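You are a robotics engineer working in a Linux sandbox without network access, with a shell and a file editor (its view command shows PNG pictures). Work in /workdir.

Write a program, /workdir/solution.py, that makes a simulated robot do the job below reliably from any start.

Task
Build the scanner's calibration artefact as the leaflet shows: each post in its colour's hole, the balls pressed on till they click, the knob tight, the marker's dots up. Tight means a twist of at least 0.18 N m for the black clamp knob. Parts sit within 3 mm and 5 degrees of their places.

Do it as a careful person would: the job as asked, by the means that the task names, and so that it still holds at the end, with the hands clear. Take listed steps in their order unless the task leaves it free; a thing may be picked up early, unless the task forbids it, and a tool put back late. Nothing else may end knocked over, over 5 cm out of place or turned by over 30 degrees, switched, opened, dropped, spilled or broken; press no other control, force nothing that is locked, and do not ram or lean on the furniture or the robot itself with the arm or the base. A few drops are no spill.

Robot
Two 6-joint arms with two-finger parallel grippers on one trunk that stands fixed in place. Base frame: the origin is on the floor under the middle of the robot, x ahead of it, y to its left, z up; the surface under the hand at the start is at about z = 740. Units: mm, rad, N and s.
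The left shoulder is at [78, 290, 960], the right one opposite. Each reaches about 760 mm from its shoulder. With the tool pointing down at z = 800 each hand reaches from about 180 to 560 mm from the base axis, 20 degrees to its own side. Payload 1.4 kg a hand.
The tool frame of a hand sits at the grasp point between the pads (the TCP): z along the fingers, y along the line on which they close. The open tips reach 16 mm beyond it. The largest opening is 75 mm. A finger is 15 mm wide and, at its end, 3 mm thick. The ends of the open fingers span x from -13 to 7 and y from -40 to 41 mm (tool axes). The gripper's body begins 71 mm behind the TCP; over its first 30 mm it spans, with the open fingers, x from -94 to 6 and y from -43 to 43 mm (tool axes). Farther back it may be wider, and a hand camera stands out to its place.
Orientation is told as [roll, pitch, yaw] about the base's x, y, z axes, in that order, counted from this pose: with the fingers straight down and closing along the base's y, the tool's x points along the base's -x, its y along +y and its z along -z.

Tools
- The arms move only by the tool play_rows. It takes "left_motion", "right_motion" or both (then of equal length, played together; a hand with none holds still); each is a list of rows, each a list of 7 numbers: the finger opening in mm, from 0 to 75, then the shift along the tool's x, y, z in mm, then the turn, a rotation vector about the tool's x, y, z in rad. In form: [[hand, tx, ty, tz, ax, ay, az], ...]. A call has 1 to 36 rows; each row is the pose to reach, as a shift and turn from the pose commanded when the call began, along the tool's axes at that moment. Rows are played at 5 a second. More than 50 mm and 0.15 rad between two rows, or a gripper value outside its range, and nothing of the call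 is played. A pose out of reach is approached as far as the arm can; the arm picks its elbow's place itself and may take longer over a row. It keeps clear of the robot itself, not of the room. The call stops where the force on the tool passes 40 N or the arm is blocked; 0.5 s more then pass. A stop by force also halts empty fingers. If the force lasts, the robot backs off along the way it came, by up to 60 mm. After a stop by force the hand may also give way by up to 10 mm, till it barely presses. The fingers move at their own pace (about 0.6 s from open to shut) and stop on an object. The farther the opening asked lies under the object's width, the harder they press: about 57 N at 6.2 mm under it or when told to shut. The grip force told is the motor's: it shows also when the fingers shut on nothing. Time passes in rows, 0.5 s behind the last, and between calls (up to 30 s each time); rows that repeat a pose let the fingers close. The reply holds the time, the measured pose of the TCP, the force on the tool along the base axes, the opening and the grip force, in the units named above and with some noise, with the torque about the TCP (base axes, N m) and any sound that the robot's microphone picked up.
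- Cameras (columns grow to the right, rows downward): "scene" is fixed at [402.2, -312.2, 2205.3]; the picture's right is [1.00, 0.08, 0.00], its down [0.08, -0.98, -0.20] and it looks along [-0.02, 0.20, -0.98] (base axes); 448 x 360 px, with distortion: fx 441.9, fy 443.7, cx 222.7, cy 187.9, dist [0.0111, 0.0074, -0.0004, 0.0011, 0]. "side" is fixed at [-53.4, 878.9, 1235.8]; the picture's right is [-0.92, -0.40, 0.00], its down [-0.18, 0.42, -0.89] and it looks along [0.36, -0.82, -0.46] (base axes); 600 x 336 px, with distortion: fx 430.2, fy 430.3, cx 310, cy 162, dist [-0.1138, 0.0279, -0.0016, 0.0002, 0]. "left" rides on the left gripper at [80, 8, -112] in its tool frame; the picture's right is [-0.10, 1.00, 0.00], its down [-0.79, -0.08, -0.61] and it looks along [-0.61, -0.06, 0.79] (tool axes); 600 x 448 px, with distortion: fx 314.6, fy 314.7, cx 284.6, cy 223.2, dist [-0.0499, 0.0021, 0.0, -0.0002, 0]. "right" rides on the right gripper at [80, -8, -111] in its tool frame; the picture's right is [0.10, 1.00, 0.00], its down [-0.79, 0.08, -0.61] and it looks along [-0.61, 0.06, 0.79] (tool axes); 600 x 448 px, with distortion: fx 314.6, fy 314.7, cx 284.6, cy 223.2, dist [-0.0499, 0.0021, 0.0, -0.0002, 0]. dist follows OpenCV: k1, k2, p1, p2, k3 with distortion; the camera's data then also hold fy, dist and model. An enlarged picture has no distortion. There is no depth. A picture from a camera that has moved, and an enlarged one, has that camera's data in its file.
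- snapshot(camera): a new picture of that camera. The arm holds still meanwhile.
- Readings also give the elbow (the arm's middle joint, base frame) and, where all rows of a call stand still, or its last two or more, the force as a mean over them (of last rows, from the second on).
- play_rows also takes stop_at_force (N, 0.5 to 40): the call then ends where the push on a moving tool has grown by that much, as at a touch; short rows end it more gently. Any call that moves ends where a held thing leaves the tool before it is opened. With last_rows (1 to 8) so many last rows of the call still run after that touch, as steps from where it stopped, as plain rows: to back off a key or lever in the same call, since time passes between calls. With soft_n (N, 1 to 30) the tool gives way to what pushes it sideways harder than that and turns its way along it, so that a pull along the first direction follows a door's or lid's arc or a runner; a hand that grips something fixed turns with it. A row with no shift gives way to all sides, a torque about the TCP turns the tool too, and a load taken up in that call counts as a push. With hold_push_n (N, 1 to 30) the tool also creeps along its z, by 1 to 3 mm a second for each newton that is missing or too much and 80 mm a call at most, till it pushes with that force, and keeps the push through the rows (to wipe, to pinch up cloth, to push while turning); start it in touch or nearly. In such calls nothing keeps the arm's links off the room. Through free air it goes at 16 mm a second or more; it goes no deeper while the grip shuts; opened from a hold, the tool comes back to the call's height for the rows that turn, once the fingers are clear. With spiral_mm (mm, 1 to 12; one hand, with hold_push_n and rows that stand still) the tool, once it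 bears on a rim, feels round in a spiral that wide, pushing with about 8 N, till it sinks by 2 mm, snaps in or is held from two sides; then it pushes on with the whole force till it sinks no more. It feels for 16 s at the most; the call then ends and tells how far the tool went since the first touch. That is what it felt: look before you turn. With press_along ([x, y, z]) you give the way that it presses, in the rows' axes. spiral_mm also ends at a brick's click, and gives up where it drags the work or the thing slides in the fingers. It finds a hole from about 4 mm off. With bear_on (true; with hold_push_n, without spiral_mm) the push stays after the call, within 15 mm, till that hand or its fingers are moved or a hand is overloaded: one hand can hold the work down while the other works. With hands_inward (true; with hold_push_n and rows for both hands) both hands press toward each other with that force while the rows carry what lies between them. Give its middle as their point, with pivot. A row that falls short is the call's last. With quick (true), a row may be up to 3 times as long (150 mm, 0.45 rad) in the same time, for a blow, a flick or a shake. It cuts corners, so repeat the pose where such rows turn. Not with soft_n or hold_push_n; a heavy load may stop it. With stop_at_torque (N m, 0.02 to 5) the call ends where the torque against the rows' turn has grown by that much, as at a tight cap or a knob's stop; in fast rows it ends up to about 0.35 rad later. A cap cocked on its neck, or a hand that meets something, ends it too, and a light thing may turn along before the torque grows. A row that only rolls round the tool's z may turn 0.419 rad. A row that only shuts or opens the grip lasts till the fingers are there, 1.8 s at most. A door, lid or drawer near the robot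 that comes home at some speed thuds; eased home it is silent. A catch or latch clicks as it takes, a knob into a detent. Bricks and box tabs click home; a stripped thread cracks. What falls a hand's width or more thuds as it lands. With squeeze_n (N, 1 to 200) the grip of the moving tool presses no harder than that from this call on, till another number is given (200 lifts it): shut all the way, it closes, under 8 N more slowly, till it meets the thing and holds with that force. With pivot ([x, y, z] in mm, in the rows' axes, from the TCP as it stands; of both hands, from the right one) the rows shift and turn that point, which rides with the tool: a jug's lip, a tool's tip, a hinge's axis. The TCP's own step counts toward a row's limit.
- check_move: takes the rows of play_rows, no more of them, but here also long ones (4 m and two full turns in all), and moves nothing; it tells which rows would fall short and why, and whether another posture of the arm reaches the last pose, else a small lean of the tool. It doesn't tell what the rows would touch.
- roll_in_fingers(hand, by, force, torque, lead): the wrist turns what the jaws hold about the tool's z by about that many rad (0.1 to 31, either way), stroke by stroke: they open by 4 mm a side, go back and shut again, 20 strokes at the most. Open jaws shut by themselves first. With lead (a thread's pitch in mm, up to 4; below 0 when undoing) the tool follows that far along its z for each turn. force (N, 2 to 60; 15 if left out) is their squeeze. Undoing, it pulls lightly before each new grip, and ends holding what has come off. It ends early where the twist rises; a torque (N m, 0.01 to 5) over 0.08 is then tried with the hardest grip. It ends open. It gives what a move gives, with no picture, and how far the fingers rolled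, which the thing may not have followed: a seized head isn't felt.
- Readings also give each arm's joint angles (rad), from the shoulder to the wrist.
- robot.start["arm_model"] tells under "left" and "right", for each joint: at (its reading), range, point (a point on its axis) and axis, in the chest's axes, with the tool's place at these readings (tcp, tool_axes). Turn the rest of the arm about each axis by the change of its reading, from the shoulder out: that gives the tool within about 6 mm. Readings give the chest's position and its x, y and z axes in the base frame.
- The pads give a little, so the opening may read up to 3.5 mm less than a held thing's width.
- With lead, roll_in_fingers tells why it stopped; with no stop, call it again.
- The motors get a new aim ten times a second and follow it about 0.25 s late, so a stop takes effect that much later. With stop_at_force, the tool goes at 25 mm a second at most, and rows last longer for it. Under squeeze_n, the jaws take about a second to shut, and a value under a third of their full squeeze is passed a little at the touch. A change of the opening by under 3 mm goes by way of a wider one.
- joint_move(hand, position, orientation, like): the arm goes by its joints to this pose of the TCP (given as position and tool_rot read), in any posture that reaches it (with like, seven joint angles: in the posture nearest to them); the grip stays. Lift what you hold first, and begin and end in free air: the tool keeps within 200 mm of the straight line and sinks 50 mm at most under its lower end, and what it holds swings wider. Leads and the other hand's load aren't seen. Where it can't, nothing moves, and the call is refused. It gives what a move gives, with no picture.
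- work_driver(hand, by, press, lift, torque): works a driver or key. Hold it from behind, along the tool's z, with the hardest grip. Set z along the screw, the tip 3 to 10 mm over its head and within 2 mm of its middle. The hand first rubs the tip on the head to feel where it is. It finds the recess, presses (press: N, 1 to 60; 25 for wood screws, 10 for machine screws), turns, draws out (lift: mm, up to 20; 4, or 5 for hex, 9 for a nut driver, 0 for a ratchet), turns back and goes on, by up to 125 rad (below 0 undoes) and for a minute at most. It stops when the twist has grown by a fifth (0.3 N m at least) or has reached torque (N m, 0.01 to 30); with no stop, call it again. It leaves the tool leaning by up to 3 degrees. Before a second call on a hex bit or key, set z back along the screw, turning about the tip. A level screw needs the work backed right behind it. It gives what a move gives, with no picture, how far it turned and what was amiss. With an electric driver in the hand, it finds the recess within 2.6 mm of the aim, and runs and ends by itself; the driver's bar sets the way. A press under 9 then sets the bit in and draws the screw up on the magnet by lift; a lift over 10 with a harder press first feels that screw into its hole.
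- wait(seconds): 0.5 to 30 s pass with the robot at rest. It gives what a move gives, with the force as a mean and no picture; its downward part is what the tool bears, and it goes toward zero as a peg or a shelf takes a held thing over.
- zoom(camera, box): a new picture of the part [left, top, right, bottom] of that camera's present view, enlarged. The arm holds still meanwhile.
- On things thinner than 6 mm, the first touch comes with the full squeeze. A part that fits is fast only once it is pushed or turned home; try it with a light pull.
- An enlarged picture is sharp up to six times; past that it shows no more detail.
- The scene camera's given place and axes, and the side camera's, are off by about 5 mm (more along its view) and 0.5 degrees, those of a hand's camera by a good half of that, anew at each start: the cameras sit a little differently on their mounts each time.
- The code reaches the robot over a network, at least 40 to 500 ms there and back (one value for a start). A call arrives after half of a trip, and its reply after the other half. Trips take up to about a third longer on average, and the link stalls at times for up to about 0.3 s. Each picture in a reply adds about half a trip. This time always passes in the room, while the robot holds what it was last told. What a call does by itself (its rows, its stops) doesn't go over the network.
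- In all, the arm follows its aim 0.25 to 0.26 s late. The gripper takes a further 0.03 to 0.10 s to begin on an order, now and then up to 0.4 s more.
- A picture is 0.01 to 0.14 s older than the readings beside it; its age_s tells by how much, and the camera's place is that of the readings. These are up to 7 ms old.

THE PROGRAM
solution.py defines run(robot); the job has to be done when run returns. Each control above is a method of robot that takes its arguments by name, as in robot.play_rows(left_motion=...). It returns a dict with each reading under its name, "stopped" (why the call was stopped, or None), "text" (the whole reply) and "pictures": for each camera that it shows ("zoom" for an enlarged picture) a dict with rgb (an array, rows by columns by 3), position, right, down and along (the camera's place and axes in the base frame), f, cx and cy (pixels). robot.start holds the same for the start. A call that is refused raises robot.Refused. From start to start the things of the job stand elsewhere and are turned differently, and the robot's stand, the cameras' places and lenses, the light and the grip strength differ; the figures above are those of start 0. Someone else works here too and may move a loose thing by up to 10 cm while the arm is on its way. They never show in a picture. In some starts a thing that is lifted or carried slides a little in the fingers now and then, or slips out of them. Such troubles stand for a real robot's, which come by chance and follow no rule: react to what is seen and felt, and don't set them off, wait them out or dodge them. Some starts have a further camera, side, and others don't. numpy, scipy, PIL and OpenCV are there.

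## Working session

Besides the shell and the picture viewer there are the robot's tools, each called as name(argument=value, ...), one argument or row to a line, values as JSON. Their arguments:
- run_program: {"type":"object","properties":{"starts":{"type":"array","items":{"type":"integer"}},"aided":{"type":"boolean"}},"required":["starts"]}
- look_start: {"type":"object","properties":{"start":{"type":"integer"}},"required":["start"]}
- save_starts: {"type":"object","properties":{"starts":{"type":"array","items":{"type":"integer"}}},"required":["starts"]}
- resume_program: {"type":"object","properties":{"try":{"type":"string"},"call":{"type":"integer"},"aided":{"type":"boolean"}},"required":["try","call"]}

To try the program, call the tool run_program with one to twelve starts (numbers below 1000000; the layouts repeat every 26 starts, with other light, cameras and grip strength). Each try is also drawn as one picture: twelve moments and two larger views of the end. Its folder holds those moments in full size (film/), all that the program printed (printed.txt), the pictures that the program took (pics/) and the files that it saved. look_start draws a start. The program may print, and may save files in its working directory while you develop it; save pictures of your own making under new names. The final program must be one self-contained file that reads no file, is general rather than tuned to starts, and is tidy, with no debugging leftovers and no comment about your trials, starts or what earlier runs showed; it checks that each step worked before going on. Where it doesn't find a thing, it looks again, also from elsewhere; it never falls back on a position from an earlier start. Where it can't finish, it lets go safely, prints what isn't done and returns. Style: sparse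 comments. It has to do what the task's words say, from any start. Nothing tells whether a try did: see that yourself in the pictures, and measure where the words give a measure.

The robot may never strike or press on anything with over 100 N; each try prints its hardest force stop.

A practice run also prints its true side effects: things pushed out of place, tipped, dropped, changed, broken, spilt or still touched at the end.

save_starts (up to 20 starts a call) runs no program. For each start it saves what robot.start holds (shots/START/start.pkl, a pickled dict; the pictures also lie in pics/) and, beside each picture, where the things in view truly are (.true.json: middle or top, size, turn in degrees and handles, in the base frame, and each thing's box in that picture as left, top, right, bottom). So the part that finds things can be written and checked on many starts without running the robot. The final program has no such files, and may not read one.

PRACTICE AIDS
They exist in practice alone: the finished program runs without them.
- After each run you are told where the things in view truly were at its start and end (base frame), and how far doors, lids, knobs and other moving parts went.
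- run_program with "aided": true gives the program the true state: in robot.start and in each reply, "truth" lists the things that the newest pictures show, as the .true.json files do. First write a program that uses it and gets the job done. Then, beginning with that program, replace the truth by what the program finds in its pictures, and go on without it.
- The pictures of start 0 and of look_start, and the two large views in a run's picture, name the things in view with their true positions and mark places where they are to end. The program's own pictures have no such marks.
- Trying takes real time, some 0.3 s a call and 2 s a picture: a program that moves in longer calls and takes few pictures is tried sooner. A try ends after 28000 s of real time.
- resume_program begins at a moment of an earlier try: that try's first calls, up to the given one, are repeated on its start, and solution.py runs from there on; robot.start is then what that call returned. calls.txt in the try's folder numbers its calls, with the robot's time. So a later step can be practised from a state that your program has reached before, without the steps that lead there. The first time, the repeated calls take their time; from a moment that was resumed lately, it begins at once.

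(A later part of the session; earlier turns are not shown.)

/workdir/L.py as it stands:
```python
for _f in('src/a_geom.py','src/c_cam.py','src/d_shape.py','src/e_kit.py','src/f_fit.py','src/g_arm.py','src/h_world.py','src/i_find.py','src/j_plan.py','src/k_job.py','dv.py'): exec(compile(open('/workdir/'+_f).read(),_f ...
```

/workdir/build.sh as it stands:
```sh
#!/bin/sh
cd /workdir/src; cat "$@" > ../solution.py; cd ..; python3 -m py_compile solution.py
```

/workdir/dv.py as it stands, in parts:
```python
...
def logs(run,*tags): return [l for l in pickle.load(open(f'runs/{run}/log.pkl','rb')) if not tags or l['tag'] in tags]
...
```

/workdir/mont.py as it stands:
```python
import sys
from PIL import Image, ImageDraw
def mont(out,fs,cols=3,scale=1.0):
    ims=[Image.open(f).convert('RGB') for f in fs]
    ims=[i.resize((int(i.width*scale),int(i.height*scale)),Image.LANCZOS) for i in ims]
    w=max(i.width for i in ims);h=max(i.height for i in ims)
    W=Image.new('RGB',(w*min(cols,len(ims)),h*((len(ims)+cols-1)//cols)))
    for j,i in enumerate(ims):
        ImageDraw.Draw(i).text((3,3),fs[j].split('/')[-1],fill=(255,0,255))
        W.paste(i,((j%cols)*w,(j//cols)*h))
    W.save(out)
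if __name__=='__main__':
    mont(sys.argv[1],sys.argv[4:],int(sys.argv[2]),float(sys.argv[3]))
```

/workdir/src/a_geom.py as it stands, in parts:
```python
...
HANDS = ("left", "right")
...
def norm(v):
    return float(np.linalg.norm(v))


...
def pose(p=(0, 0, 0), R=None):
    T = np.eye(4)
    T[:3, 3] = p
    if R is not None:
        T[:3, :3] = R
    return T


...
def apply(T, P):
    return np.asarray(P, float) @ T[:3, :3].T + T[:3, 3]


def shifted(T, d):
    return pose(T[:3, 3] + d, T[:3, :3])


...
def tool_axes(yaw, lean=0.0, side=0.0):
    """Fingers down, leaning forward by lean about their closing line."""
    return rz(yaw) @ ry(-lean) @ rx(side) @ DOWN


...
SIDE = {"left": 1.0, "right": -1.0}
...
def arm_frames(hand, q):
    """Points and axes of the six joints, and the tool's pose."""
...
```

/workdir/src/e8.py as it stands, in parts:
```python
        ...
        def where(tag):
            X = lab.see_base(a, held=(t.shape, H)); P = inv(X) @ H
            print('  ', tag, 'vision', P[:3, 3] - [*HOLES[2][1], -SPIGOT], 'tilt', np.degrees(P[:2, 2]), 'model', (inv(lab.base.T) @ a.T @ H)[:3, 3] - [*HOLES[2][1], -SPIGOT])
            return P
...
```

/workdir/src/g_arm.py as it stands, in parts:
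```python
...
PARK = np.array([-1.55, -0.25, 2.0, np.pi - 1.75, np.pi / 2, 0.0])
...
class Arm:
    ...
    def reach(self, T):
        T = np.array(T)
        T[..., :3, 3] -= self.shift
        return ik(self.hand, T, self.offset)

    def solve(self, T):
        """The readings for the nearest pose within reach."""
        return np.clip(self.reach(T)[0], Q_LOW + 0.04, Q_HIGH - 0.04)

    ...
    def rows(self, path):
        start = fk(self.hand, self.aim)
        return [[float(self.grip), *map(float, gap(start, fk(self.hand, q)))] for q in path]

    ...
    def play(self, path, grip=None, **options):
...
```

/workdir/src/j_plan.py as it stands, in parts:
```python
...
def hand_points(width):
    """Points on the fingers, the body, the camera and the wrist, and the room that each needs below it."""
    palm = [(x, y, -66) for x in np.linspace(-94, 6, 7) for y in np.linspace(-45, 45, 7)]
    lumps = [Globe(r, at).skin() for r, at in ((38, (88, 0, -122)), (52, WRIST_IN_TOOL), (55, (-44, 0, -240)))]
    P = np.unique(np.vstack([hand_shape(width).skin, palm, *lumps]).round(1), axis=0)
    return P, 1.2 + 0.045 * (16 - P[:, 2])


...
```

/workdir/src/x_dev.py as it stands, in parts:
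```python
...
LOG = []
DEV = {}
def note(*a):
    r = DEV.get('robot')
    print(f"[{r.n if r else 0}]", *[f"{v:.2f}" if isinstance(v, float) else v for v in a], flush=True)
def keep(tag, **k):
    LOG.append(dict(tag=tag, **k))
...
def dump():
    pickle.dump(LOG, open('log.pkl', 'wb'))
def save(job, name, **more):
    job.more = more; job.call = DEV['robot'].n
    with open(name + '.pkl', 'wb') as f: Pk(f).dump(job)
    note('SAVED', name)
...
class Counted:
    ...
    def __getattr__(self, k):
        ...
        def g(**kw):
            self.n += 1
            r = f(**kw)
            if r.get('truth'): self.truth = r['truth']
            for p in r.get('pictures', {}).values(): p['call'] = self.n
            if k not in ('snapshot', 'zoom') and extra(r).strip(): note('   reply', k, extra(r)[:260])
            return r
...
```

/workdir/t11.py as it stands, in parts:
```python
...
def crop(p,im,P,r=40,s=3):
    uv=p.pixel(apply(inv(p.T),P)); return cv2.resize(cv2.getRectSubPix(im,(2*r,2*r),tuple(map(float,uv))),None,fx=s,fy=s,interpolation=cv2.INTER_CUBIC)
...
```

```bash
cd /workdir && grep -v "held \|SAVED" runs/015_start17/printed.txt | cut -c1-150 | head -62; echo; cut -c1-150 runs/015_start0/printed.txt | head -48
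```

```text
[17] calibrate left 0.75
[19] calibrate left 0.73
[21] calibrate left 0.77
[21] left [-0.25 -0.29  0.91 -0.68  1.33 -0.99] [ 3.45 -1.82 -0.16]
[25] calibrate right 0.70
[27] calibrate right 0.63
[29] calibrate right 0.69
[29] right [-0.57  1.26 -1.57  0.97  1.21 -3.58] [-0.08  2.97 -0.02]
[29] plan grey block right 1.97
[32]    reply play_rows right hand out of reach, approached as far as the arm can: row 5 (row 5: the arm would meet the robot's body; short by 10.0 mm
[33] sight grey block 0.53 0.21 [-5.17  7.92 -0.35] [0.84 0.11 0.27]
[34]    reply play_rows right hand out of reach, approached as far as the arm can: row 5 (row 5: the arm would meet the robot's body; short by 13.0 mm
[35]    reply play_rows right hand out of reach, approached as far as the arm can: row 6 (row 6: the arm would meet the robot's body; short by 4.0 mm 
[37]    reply play_rows right hand out of reach, approached as far as the arm can: row 6 (row 6: the arm would meet the robot's body; short by 3.0 mm 
[38]    reply play_rows right hand out of reach, approached as far as the arm can: row 4 (row 4: the arm would meet the robot's body; short by 5.0 mm 
[39] sight grey block 0.52 0.24 [ 2.02  0.07 -0.43] [-0.05 -0.24 -0.05]
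[39] at grasp [ -2.27  -2.81 -66.12   1.08   0.7    0.03]
[44]    reply play_rows right hand out of reach, approached as far as the arm can: row 1 (row 1: joint 4 at its end (1 is at the shoulder); short by 9
[45]    reply play_rows right hand out of reach, approached as far as the arm can: row 1 (row 1: joint 4 at its end (1 is at the shoulder); short by 1
[51] trimmed [  -3.65  -14.11 -171.89   -3.44   -8.12    0.61]
[52] shut 0.20 [  -3.73  -14.85 -173.89   -3.17   -7.87    0.64]
[59] base 0.73 [-3.04 -1.06  2.09 -0.16 -0.38  0.14]
[59] aim [-11.66  -4.91 -27.75] [-1.42  2.55 -0.76]
[74] base 0.75 [-5.12 -4.31  5.24 -0.36 -0.22  0.13]
[74] aim [ -35.36  -54.72 -153.92] [-13.44  14.63  -0.5 ]
[85] base 0.00 [ 0.  0.  0.  0. -0.  0.]
[85] aim [ -20.52  -38.72 -311.48] [-20.4   35.85  -1.45]
[92]    reply play_rows right hand out of reach, approached as far as the arm can: row 1 (row 1: joint 4 at its end (1 is at the shoulder); short by 1
[96] base 0.00 [0. 0. 0. 0. 0. 0.]
[96] aim [  13.47   30.67 -494.85] [-32.24  67.61   3.57]
[97]    reply play_rows right hand out of reach, approached as far as the arm can: row 3 (row 3: the arm would meet the robot's body; short by 5.0 mm 
[98]    reply play_rows right hand out of reach, approached as far as the arm can: row 1 (row 1: the arm would meet the robot's body; short by 6.0 mm 
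[102]    reply play_rows right hand out of reach, approached as far as the arm can: row 2 (row 2: joint 4, 5, 6 at its end (1 is at the shoulder); sho
[103]    reply play_rows right hand out of reach, approached as far as the arm can: row 1 (row 1: joint 4, 5, 6 at its end (1 is at the shoulder); sho
[106]    reply play_rows right hand out of reach, approached as far as the arm can: row 2 (row 2: the arm would meet the robot's body; short by 16.0 m
[106] pecked [-28.49   7.44 540.45]
[107]    reply play_rows right hand out of reach, approached as far as the arm can: row 3 (row 3: joint 5 at its end (1 is at the shoulder); short by 
[108] pushed [  0.05 -94.96 575.73]
[109]    reply play_rows right hand out of reach, approached as far as the arm can: row 2 (row 2: joint 5 at its end (1 is at the shoulder); short by 
[109] pushed [   2.05 -118.34  576.07]
[111]    reply play_rows right hand out of reach, approached as far as the arm can: row 2 (row 2: joint 5 at its end (1 is at the shoulder); short by 
[112]    reply play_rows right hand out of reach, approached as far as the arm can: row 4 (row 4: joint 5 at its end (1 is at the shoulder); short by 
[113]    reply play_rows right hand out of reach, approached as far as the arm can: row 1 (row 1: joint 5 at its end (1 is at the shoulder); short by 
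[114]    reply play_rows right hand out of reach, approached as far as the arm can: row 1 (row 1: joint 5 at its end (1 is at the shoulder); short by 
[116] base 0.00 [ 0.  0.  0. -0.  0. -0.]
[116] aim [ -26.33  195.88 -642.49] [-100.65   29.67   57.98]
[117]    reply play_rows right hand out of reach, approached as far as the arm can: row 4 (row 4: the arm can't take that pose from this posture; shor
[118]    reply play_rows right hand out of reach, approached as far as the arm can: row 1 (row 1: joint 6 at its end (1 is at the shoulder); short by 
[119]    reply play_rows right hand out of reach, approached as far as the arm can: row 1 (row 1: joint 6 at its end (1 is at the shoulder); short by 
[120]    reply play_rows right hand out of reach, approached as far as the arm can: row 1 (row 1: joint 6 at its end (1 is at the shoulder); short by 
[121]    reply play_rows right hand out of reach, approached as far as the arm can: row 4 (row 4: joint 2, 6 at its end (1 is at the shoulder); short 
[122]    reply play_rows right hand out of reach, approached as far as the arm can: row 1 (row 1: joint 2 at its end (1 is at the shoulder); short by 
[123]    reply play_rows right hand out of reach, approached as far as the arm can: row 1 (row 1: joint 2, 6 at its end (1 is at the shoulder); short 
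[124]    reply play_rows right hand out of reach, approached as far as the arm can: row 1 (row 1: joint 2, 6 at its end (1 is at the shoulder); short 
[126]    reply play_rows right hand out of reach, approached as far as the arm can: row 2 (row 2: joint 2, 6 at its end (1 is at the shoulder); short 
[127]    reply play_rows right hand out of reach, approached as far as the arm can: row 1 (row 1: joint 2, 6 at its end (1 is at the shoulder); short 
[129]    reply play_rows right hand out of reach, approached as far as the arm can: row 2 (row 2: joint 6 at its end (1 is at the shoulder); short by 
[131] base 0.08 [-1.6  -4.    3.76 -0.23  0.43  0.38]
[131] aim [  35.9   205.47 -608.43] [-131.9    -0.6    55.99]
[132]    reply play_rows right hand out of reach, approached as far as the arm can: row 1 (row 1: joint 6 at its end (1 is at the shoulder); short by 
[135]    reply play_rows right hand out of reach, approached as far as the arm can: row 1 (row 1: joint 6 at its end (1 is at the shoulder); short by 
[140]    reply play_rows right hand out of reach, approached as far as the arm can: row 16 (row 16: joint 2, 6 at its end (1 is at the shoulder); shor

[14] calibrate left 0.85
[16] calibrate left 0.81
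[18] calibrate left 0.85
[18] left [-1.49  0.68 -0.66 -1.5  -0.95  0.75] [-9.17 -6.21 -0.19]
[22] calibrate right 0.71
[24] calibrate right 0.77
[26] calibrate right 0.76
[26] right [-0.86  0.76 -0.38 -1.64 -0.96 -0.33] [-6.63 -7.01 -0.17]
[26] SAVED cal
[26] plan grey block left 9.03
[30] sight grey block 0.73 0.73 [-10.35   1.61  -3.72] [ 1.73  1.05 -0.63]
[34] sight grey block 0.65 0.55 [ 0.71 -1.23  0.6 ] [ 0.45 -0.22 -0.11]
[34] at grasp [3.05 0.74 1.14 0.45 0.81 0.23]
[43] trimmed [1.5  1.23 1.44 0.73 0.52 0.  ]
[44] shut 53.70 [ 0.89  0.32  1.06  1.03  0.42 -0.05]
[46] held 0.64 [ 0.92  0.15  0.48 -0.39  0.66 -0.07]
[48] SAVED held0
[49] held 0.71 [-0.14  0.13 -0.28 -0.01 -1.58 -0.11]
[50] base 0.84 [-0.34 -1.61 -0.55  0.18 -0.21 -0.09]
[50] aim [-2.7  -1.52 -6.51] [-2.73  0.37 -0.09]
[60] held 0.70 [-0.02  0.   -0.03  0.01 -0.08  0.01]
[61] base 0.84 [ 1.99 -1.3  -0.44  0.26 -0.16 -0.43]
[61] aim [-3.43 -1.12 -7.54] [-0.2   0.57 -0.59]
[66] held 0.69 [-0.02 -0.01 -0.03 -0.04 -0.01 -0.01]
[67] base 0.86 [ 1.62 -1.42 -0.42  0.14 -0.21 -0.21]
[67] aim [-2.45  1.49 -9.09] [0.66 0.69 0.2 ]
[68] pecked [-1.1   0.89 -5.24]
[70] lowered [-0.34 -0.48 -0.6 ]
[71] pressed [ 0.81  1.34 -1.37]
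[72] held 0.70 [-0.1  -0.1   0.37 -0.22  0.62  0.05]
[73] base 0.88 [ 0.64 -0.78 -1.75  0.24 -0.04 -0.11]
[73] IN PLACE? [ 0.47 -0.16  0.06 -0.26  0.51  0.04]
[77] sight grey block 0.89 0.87 [ 1.86  0.97 -1.32] [0.37 0.19 0.12]
[78] base 0.84 [ 1.07  0.43 -1.15  0.21 -0.37 -0.07]
[78] PLACED [ 0.64 -0.14 -0.89  0.28 -0.49  0.  ]
[78] SAVED done0
[78] plan orange block right 7.82
[82]    reply play_rows right hand out of reach, approached as far as the arm can: row 6 (row 6: the arm would meet the robot's body; short by 12.0 mm
[83] sight orange block 0.77 0.77 [-6.24  2.22 -0.44] [0.92 0.53 0.02]
[84]    reply play_rows right hand out of reach, approached as far as the arm can: row 5 (row 5: the arm would meet the robot's body; short by 15.0 mm
[88]    reply play_rows right hand out of reach, approached as far as the arm can: row 4 (row 4: the arm would meet the robot's body; short by 8.0 mm 
[89] sight orange block 0.72 0.72 [ 0.5   0.51 -0.08] [ 0.06 -0.19  0.14]
[89] at grasp [ -2.48  -2.62 -63.65   0.52   0.75  -0.25]
[94]    reply play_rows right hand out of reach, approached as far as the arm can: row 2 (row 2: joint 4, 6 at its end (1 is at the shoulder); short b
[95]    reply play_rows right hand out of reach, approached as far as the arm can: row 1 (row 1: joint 4, 6 at its end (1 is at the shoulder); short b
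[96]    reply play_rows right hand out of reach, approached as far as the arm can: row 1 (row 1: joint 4, 6 at its end (1 is at the shoulder); short b
[97]    reply play_rows right hand out of reach, approached as far as the arm can: row 1 (row 1: joint 4, 6 at its end (1 is at the shoulder); short b
[98]    reply play_rows right hand out of reach, approached as far as the arm can: row 1 (row 1: joint 4, 6 at its end (1 is at the shoulder); short b
```

```bash
cd /workdir && awk -F'[][]' '$2>=296 && $2<=313' runs/015_start17/printed.txt | cut -c1-150 | head -8; grep "reply" runs/015_start17/printed.txt | tail -2 | cut -c1-150
python3 - <<'EOF'
s=open('src/x_dev.py').read()
s=s.replace("if isinstance(v, float) else v for v in a], flush=True)","if isinstance(v, float) else v for v in a], file=DEV.setdefault('out', None) or DEV.__setitem__('out', open('notes.txt', 'w')) or DEV['out'], flush=True)")
s=s.replace("if k not in ('snapshot', 'zoom') and","if k not in ('snapshot', 'zoom', 'check_move') and")
open('src/x_dev.py','w').write(s)
EOF
cat > src/e14.py <<'EOF'

def run(robot):
    robot = Counted(robot); rng = np.random.default_rng(int(robot.start['left_position'][0] * 10))
    A = [Arm(robot, h) for h in HANDS]
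    for a in A: a.play([PARK] * 3)
    while len(LOG) < 350:
        a = A[rng.integers(2)]; p = np.array([rng.uniform(150, 290), rng.uniform(-200, 600) * SIDE[a.hand], rng.uniform(750, 930)])
        T = pose(p, tool_axes(np.arctan2(p[1] - 300 * SIDE[a.hand], p[0] - 60) + rng.uniform(-2, 2), rng.uniform(-.7, .7)))
        q, m = a.reach(T)
        if m < 0.06: continue
        P = apply(T, hand_points(50)[0])
        if np.maximum(P[:, 0] - 130, P[:, 2] - 900).min() < -10 or np.maximum(P[:, 0] - 130, P[:, 2] - 900).min() > 70: continue
        far = a.solve(pose([400, 300 * SIDE[a.hand], 980], tool_axes(0, .3)))
        r = robot.check_move(**{a.hand + '_motion': a.rows([far, a.solve(shifted(T, [60, 0, 100])), q])})
        keep('probe', hand=a.hand, q=q, T=T, text=r['text'], keys={k: v for k, v in r.items() if k != 'text'})
    dump()
EOF
./build.sh $(cat lib.txt) e14.py
```

```text
[296] base 0.83 [-0.56  3.26 -2.11 -0.1  -0.07 -0.44]
[296] PLACED [-3.32  1.04  2.61 -0.19 -0.09  0.61]
[296] SAVED done0
[296] plan orange block left 1.24
[302] sight orange block 0.77 0.77 [-5.35  6.4  -1.8 ] [ 1.83 -0.24  0.07]
[305] sight orange block 0.65 0.65 [-0.22 -2.18  0.08] [-0.3   0.12 -0.33]
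[305] at grasp [ 4.57 -2.98 -1.24  0.87  0.89 -0.5 ]
[309] trimmed [ 0.19  0.75 -1.25  0.05 -0.15 -0.42]
[234]    reply play_rows right hand out of reach, approached as far as the arm can: row 2 (row 2: the arm would meet the other arm; short by 7.0 mm an
[235]    reply play_rows right hand out of reach, approached as far as the arm can: row 1 (row 1: the arm would meet the other arm; short by 9.0 mm an
```

run_program(
  starts=[17,0],
  aided=true,
)

```text
start 17: the program ran to its end; ended at 107 s after 352 calls; force stops 0; side effects: none; picture: runs/016_start17/film.png
truly, at the start (base frame, mm): artefact base middle [418.0, 71.0, 775.0], turned 171.0 degrees; long post middle [432.0, 305.0, 796.0], turned -90.0 degrees; medium post middle [432.0, 380.0, 785.0], turned -90.0 degrees; short post middle [565.0, 365.0, 766.0], turned -71.0 degrees; medium post middle [432.0, 230.0, 785.0], turned -90.0 degrees; short post middle [328.0, 418.0, 774.0], turned -84.0 degrees; large step block middle [224.0, 74.0, 746.0], turned 0.0 degrees; medium step block middle [278.0, 491.0, 746.0], turned -14.0 degrees; small step block middle [316.0, -207.0, 754.0], turned 162.0 degrees; dot marker block middle [437.0, -496.0, 751.0], turned -6.0 degrees; reference ball middle [285.0, -115.0, 758.0], turned 83.0 degrees; reference ball middle [191.0, -142.0, 758.0], turned -93.0 degrees; reference ball middle [374.0, -456.0, 758.0], turned -79.0 degrees; reference ball middle [288.0, -434.0, 758.0], turned -116.0 degrees; reference ball middle [526.0, -246.0, 758.0], turned 50.0 degrees; black clamp knob middle [221.0, -11.0, 752.0], turned 7.0 degrees
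truly, at the end (base frame, mm): artefact base middle [418.0, 71.0, 775.0], turned 171.0 degrees; long post middle [432.0, 305.0, 796.0], turned -90.0 degrees; medium post middle [432.0, 380.0, 785.0], turned -90.0 degrees; short post middle [565.0, 365.0, 766.0], turned -71.0 degrees; medium post middle [432.0, 230.0, 785.0], turned -90.0 degrees; short post middle [328.0, 418.0, 774.0], turned -84.0 degrees; large step block middle [224.0, 74.0, 746.0], turned 0.0 degrees; medium step block middle [278.0, 491.0, 746.0], turned -14.0 degrees; small step block middle [316.0, -207.0, 754.0], turned 162.0 degrees; dot marker block middle [437.0, -496.0, 751.0], turned -6.0 degrees; reference ball middle [285.0, -115.0, 758.0], turned 83.0 degrees; reference ball middle [191.0, -142.0, 758.0], turned -93.0 degrees; reference ball middle [374.0, -456.0, 758.0], turned -79.0 degrees; reference ball middle [288.0, -434.0, 758.0], turned -116.0 degrees; reference ball middle [526.0, -246.0, 758.0], turned 50.0 degrees; black clamp knob middle [221.0, -11.0, 752.0], turned 7.0 degrees

start 0: the program ran to its end; ended at 52 s after 352 calls; force stops 0; side effects: none; picture: runs/016_start0/film.png
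truly, at the start (base frame, mm): artefact base middle [386.0, 62.0, 775.0], turned -94.0 degrees; long post middle [440.0, 364.0, 796.0], turned -84.0 degrees; medium post middle [432.0, 439.0, 785.0], turned -84.0 degrees; short post middle [223.0, 191.0, 766.0], turned -167.0 degrees; medium post middle [449.0, 290.0, 785.0], turned -84.0 degrees; short post middle [327.0, 467.0, 774.0], turned -66.0 degrees; large step block middle [233.0, 290.0, 754.0], turned -177.0 degrees; medium step block middle [200.0, 42.0, 746.0], turned -179.0 degrees; small step block middle [526.0, -32.0, 746.0], turned 35.0 degrees; dot marker block middle [316.0, -246.0, 759.0], turned 48.0 degrees; reference ball middle [243.0, -312.0, 766.0], turned -28.0 degrees; reference ball middle [197.0, -41.0, 758.0], turned 32.0 degrees; reference ball middle [481.0, -424.0, 758.0], turned -63.0 degrees; reference ball middle [417.0, -293.0, 766.0], turned -23.0 degrees; reference ball middle [435.0, -109.0, 758.0], turned -29.0 degrees; black clamp knob middle [212.0, 139.0, 752.0], turned -172.0 degrees
truly, at the end (base frame, mm): artefact base middle [386.0, 62.0, 775.0], turned -94.0 degrees; long post middle [440.0, 364.0, 796.0], turned -84.0 degrees; medium post middle [432.0, 439.0, 785.0], turned -84.0 degrees; short post middle [223.0, 191.0, 766.0], turned -167.0 degrees; medium post middle [449.0, 290.0, 785.0], turned -84.0 degrees; short post middle [327.0, 467.0, 774.0], turned -66.0 degrees; large step block middle [233.0, 290.0, 754.0], turned -177.0 degrees; medium step block middle [200.0, 42.0, 746.0], turned -179.0 degrees; small step block middle [526.0, -32.0, 746.0], turned 35.0 degrees; dot marker block middle [316.0, -246.0, 759.0], turned 48.0 degrees; reference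 ball middle [243.0, -312.0, 766.0], turned -28.0 degrees; reference ball middle [197.0, -41.0, 758.0], turned 32.0 degrees; reference ball middle [481.0, -424.0, 758.0], turned -63.0 degrees; reference ball middle [417.0, -293.0, 766.0], turned -23.0 degrees; reference ball middle [435.0, -109.0, 758.0], turned -29.0 degrees; black clamp knob middle [212.0, 139.0, 752.0], turned -172.0 degrees
```

```bash
cd /workdir && cat > t13.py <<'EOF'
exec(open('L.py').read())
import re,collections
L=logs('016_start17')+logs('016_start0')
print(L[0]['keys']); 
for l in L[:5]: print(l['text'][:420])
print(collections.Counter(re.sub(r'[\d.]+','N',l['text'])[:150] for l in L).most_common(6))
EOF
python3 t13.py
```

```text
{'stopped': None, 'every row is in reach': '', 'truth': [{'name': 'artefact base', 'centre': [418.0, 71.0, 775.0], 'size': [240.0, 160.0, 70.0], 'yaw': 171.0, 'tilt': 0, 'foot_top_z': [740.0, 810.0]}, {'name': 'long post', 'centre': [432.0, 305.0, 796.0], 'size': [16.0, 16.0, 96.0], 'yaw': -90.0, 'tilt': 0, 'foot_top_z': [748.0, 844.0]}, {'name': 'medium post', 'centre': [432.0, 380.0, 785.0], 'size': [16.0, 16.0, 74.0], 'yaw': -90.0, 'tilt': 0, 'foot_top_z': [748.0, 822.0]}, {'name': 'short post', 'centre': [565.0, 365.0, 766.0], 'size': [16.0, 16.0, 52.0], 'yaw': -71.0, 'tilt': 0, 'foot_top_z': [740.0, 792.0]}, {'name': 'medium post', 'centre': [432.0, 230.0, 785.0], 'size': [16.0, 16.0, 74.0], 'yaw': -90.0, 'tilt': 0, 'foot_top_z': [748.0, 822.0]}, {'name': 'short post', 'centre': [328.0, 418.0, 774.0], 'size': [16.0, 16.0, 52.0], 'yaw': -84.0, 'tilt': 0, 'foot_top_z': [748.0, 800.0]}, {'name': 'large step block', 'centre': [224.0, 74.0, 746.0], 'size': [88.0, 54.0, 12.0], 'yaw': 0.0, 'tilt': 0, 'foot_top_z': [740.0, 752.0]}, {'name': 'medium step block', 'centre':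 [278.0, 491.0, 746.0], 'size': [72.0, 44.0, 12.0], 'yaw': -14.0, 'tilt': 0, 'foot_top_z': [740.0, 752.0]}, {'name': 'small step block', 'centre': [316.0, -207.0, 754.0], 'size': [56.0, 34.0, 12.0], 'yaw': 162.0, 'tilt': 0, 'foot_top_z': [748.0, 760.0]}, {'name': 'dot marker block', 'centre': [437.0, -496.0, 751.0], 'size': [44.0, 44.0, 22.0], 'yaw': -6.0, 'tilt': 0, 'foot_top_z': [740.0, 762.0]}, {'name': 'reference ball', 'centre': [285.0, -115.0, 758.0], 'size': [31.0, 32.0, 36.0], 'yaw': 83.0, 'tilt': 0, 'foot_top_z': [740.0, 776.0]}, {'name': 'reference ball', 'centre': [191.0, -142.0, 758.0], 'size': [31.0, 32.0, 36.0], 'yaw': -93.0, 'tilt': 0, 'foot_top_z': [740.0, 776.0]}, {'name': 'reference ball', 'centre': [374.0, -456.0, 758.0], 'size': [31.0, 32.0, 36.0], 'yaw': -79.0, 'tilt': 0, 'foot_top_z': [740.0, 776.0]}, {'name': 'reference ball', 'centre': [288.0, -434.0, 758.0], 'size': [31.0, 32.0, 36.0], 'yaw': -116.0, 'tilt': 0, 'foot_top_z': [740.0, 776.0]}, {'name': 'reference ball', 'centre': [526.0, -246.0, 758.0], 'size': [31.0, 32.0, 36.0], 'yaw': 50.0, 'tilt': 0, 'foot_top_z': [740.0, 776.0]}, {'name': 'black clamp knob', 'centre': [221.0, -11.0, 752.0], 'size': [26.0, 26.0, 25.0], 'yaw': 7.0, 'tilt': 0, 'foot_top_z': [740.0, 765.0]}], 'pictures': {}}
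every row is in reach
every row is in reach
right hand would fall short: row 2, 3 (row 2: joint 4, 6 at its end (1 is at the shoulder); short by 176.0 mm and 2.827 rad; another posture of the arm reaches the last pose)
every row is in reach
left hand would fall short: row 2, 3 (row 2: joint 6 at its end (1 is at the shoulder); short by 240.0 mm and 2.531 rad; another posture of the arm reaches the last pose)
[('every row is in reach', 468), ("left hand would fall short: row N (row N: the arm would meet the robot's body; short by N mm and N rad; no clear posture reaches the last pose from he", 51), ("right hand would fall short: row N (row N: the arm would meet the robot's body; short by N mm and N rad; no clear posture reaches the last pose from h", 49), ('right hand would fall short: row N, N (row N: joint N at its end (N is at the shoulder); short by N mm and N rad; another posture of the arm reaches t', 40), ('left hand would fall short: row N, N (row N: joint N at its end (N is at the shoulder); short by N mm and N rad; another posture of the arm reaches th', 35), ('left hand would fall short: row N, N (row N: joint N at its end (N is at the shoulder); short by N mm and N rad; no clear posture reaches the last pos', 27)]
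```

```bash
cd /workdir && cat > t13.py <<'EOF'
exec(open('L.py').read())
import re,collections
L=logs('016_start17')+logs('016_start0')
D=[(l['T'],l['hand'],l['q'],0 if 'every' in l['text'] else 1) for l in L if 'every' in l['text'] or re.search(r"short: row 3 \(row 3: the arm would meet the robot's body",l['text'])]
T=np.array([d[0] for d in D]); bad=np.array([d[3] for d in D]); print(len(D),bad.sum())
s=np.array([SIDE[d[1]] for d in D])
def sd(P,x,y,z):
    d=np.stack([P[...,0]-x,np.abs(P[...,1])-y,P[...,2]-z],-1); return np.linalg.norm(np.maximum(d,0),axis=-1)+np.minimum(d.max(-1),0)
P=np.einsum('nij,kj->nki',T[:,:3,:3],hand_points(75)[0])+T[:,None,:3,3]
best=[]
for x,y,z in itertools.product(range(110,181,10),range(300,601,50),range(860,961,10)):
    d=sd(P,x,y,z).min(1); o=np.sort(d); errs=[((d<t)!=bad).sum() for t in range(0,50,4)]; best.append((min(errs),x,y,z,4*np.argmin(errs)))
print(sorted(best)[:6])
_,x,y,z,t=min(best); d=sd(P,x,y,z).min(1); k=sd(P,x,y,z).argmin(1)
for i in np.where((d<t)!=bad)[0]: print(bad[i],D[i][1],T[i,:3,3].round(),round(d[i]),hand_points(75)[0][k[i]].round(),P[i,k[i]].round())
EOF
python3 t13.py
```

```text
569 101
[(np.int64(42), 160, 400, 860, np.int64(4)), (np.int64(42), 160, 450, 860, np.int64(0)), (np.int64(45), 150, 400, 860, np.int64(8)), (np.int64(45), 150, 450, 860, np.int64(8)), (np.int64(46), 160, 450, 870, np.int64(0)), (np.int64(48), 160, 350, 860, np.int64(4))]
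0 left [283. 247. 771.] 3 [118.   2. -99.] [163. 287. 860.]
1 left [164. 310. 917.] 40 [  6. -39.  16.] [126. 298. 900.]
0 right [ 189. -318.  785.] 2 [  6. -39.  16.] [ 162. -350.  776.]
0 left [176. -58. 874.] -1 [ 6. 39. 16.] [159. -22. 857.]
0 right [254.  86. 795.] -16 [ 122.  -10. -108.] [134. 186. 844.]
0 left [182.  31. 797.] 2 [ 6. 39. 16.] [162.  68. 785.]
1 left [222. 434. 772.] 19 [  6.  63. -49.] [160. 419. 822.]
0 right [266. -25. 750.] -7 [ 106.   31. -134.] [ 153. -129.  830.]
1 left [184. 385. 918.] 45 [ 6. 38. 16.] [162. 416. 902.]
0 left [279. 367. 790.] 1 [108.   8. -91.] [160. 394. 861.]
0 right [213.  50. 751.] -10 [ 92.  15. -87.] [150.  -2. 849.]
1 right [183.  87. 825.] 5 [  6. -39.  16.] [165.  50. 813.]
0 right [271.  19. 776.] -7 [ 106.   31. -134.] [153. -92. 836.]
0 left [286. 180. 827.] -11 [ 124.   10. -114.] [147.  88. 849.]
1 left [151. 358. 887.] 11 [ 6. 38. 16.] [132. 390. 871.]
0 right [261.  99. 854.] 0 [118.   2. -99.] [156. -13. 860.]
0 right [172.  64. 873.] -3 [-7. 38. 16.] [141.  87. 857.]
1 left [190. 249. 922.] 46 [  6. -39.  16.] [170. 215. 905.]
1 left [159. 394. 846.] 9 [ 6. 38. 16.] [122. 409. 834.]
1 right [ 192. -328.  891.] 31 [118.   2. -99.] [  39. -352.  891.]
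1 right [ 199. -455.  811.] 12 [  6. -65. -52.] [ 172. -389.  854.]
1 right [ 269. -346.  838.] 9 [-90. -64. -50.] [ 165. -407.  826.]
1 left [221. 359. 840.] 33 [  6.  53. -31.] [191. 404. 870.]
0 left [247. 108. 779.] -18 [  96.  -35. -135.] [142. 231. 830.]
0 right [ 234. -253.  765.] -3 [110. -13. -94.] [ 157. -168.  853.]
1 right [ 165. -293.  919.] 43 [ -7. -39.  16.] [ 131. -313.  903.]
0 left [237.  26. 811.] -2 [ 108.  -32. -126.] [158. 170. 855.]
0 left [227.  45. 774.] 1 [-94. -65. -71.] [161. -57. 830.]
0 left [213. 206. 751.] -7 [ 88.   0. -84.] [148. 206. 853.]
1 left [186. 272. 913.] 39 [  6. -39.  16.] [175. 234. 896.]
0 right [154. 131. 876.] -1 [ 6. 38. 16.] [154. 169. 859.]
0 left [244. 469. 810.] -10 [ 116.   20. -105.] [150. 349. 848.]
0 right [ 267. -260.  769.] -9 [104.  23. -96.] [ 150. -269.  851.]
1 right [ 205. -405.  785.] 7 [  6. -39.  16.] [ 163. -407.  775.]
0 right [241. 103. 772.] -21 [ 106.   31. -134.] [139. -24. 831.]
0 right [ 236. -295.  805.] -5 [ 101.  -34. -112.] [ 152. -176.  855.]
0 right [ 203. -406.  871.] 4 [ 6. 40. 13.] [ 162. -403.  860.]
1 right [ 216. -180.  889.] 38 [ 6. 41.  7.] [ 192. -146.  880.]
1 left [194. 280. 889.] 13 [ 6. 38. 16.] [157. 270. 873.]
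1 right [ 188. -297.  917.] 43 [  6. -39.  16.] [ 175. -334.  900.]
1 right [ 155. -379.  884.] 8 [ 6. 38. 16.] [ 146. -342.  868.]
1 left [154. 261. 884.] 8 [-7. 38. 16.] [132. 293. 868.]
```

```bash
cd /workdir && cat >> t13.py <<'EOF'
print('----')
F=np.array([arm_frames(d[1],d[2])[0] for d in D])
def dist(v):
    x,y,z,r,h,cx,cy,cr,ch=v
    a=sd(P,x,y,z)
    b=np.maximum(np.hypot(P[...,0]-60,np.abs(P[...,1])-300)-r,P[...,2]-h)
    c=np.maximum(np.hypot(P[...,0]-cx,np.abs(P[...,1])-cy)-cr,P[...,2]-ch)
    return np.minimum(np.minimum(a,b),c).min(1)
def loss(v): return np.logaddexp(0,dist(v)*np.where(bad,1,-1)/4).sum()
r=optimize.differential_evolution(loss,[(100,170),(300,600),(830,930),(40,130),(950,1150),(60,200),(350,480),(10,80),(800,1100)],maxiter=25,popsize=7,seed=1,polish=False)
d=dist(r.x); print(r.x.round(),r.fun,((d<0)!=bad).sum(),'bad',np.sort(d[bad==1])[::-1][:12].round(),'good',np.sort(d[bad==0])[:12].round())
EOF
python3 t13.py | sed -n '/----/,$p'; python3 mont.py v/a.png 2 1.2 runs/015_start0/film/*0*.png 2>/dev/null | head -1; ls runs/015_start0/film | head -20; python3 -c "
from PIL import Image
a=Image.open('shots/0/pics/000_scene.png') if __import__('os').path.exists('shots/0/pics/000_scene.png') else Image.open('start0/pics/000_scene.png')
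a.crop((40,20,260,340)).resize((660,960),Image.BICUBIC).rotate(90,expand=True).save('v/a.png')"
```

```text
----
[159. 437. 849.  44. 986. 105. 367.  41. 855.] 71.66879889667499 34 bad [24. 10.  5.  5.  4.  4.  4.  3.  3.  3.  3.  2.] good [-19. -17. -13. -10.  -7.  -7.  -6.  -6.  -4.  -3.  -3.  -3.]
00_0s.png
01_48s.png
02_76s.png
03_98s.png
04_121s.png
05_147s.png
06_191s.png
07_224s.png
08_271s.png
09_321s.png
10_397s.png
11_447s.png
```

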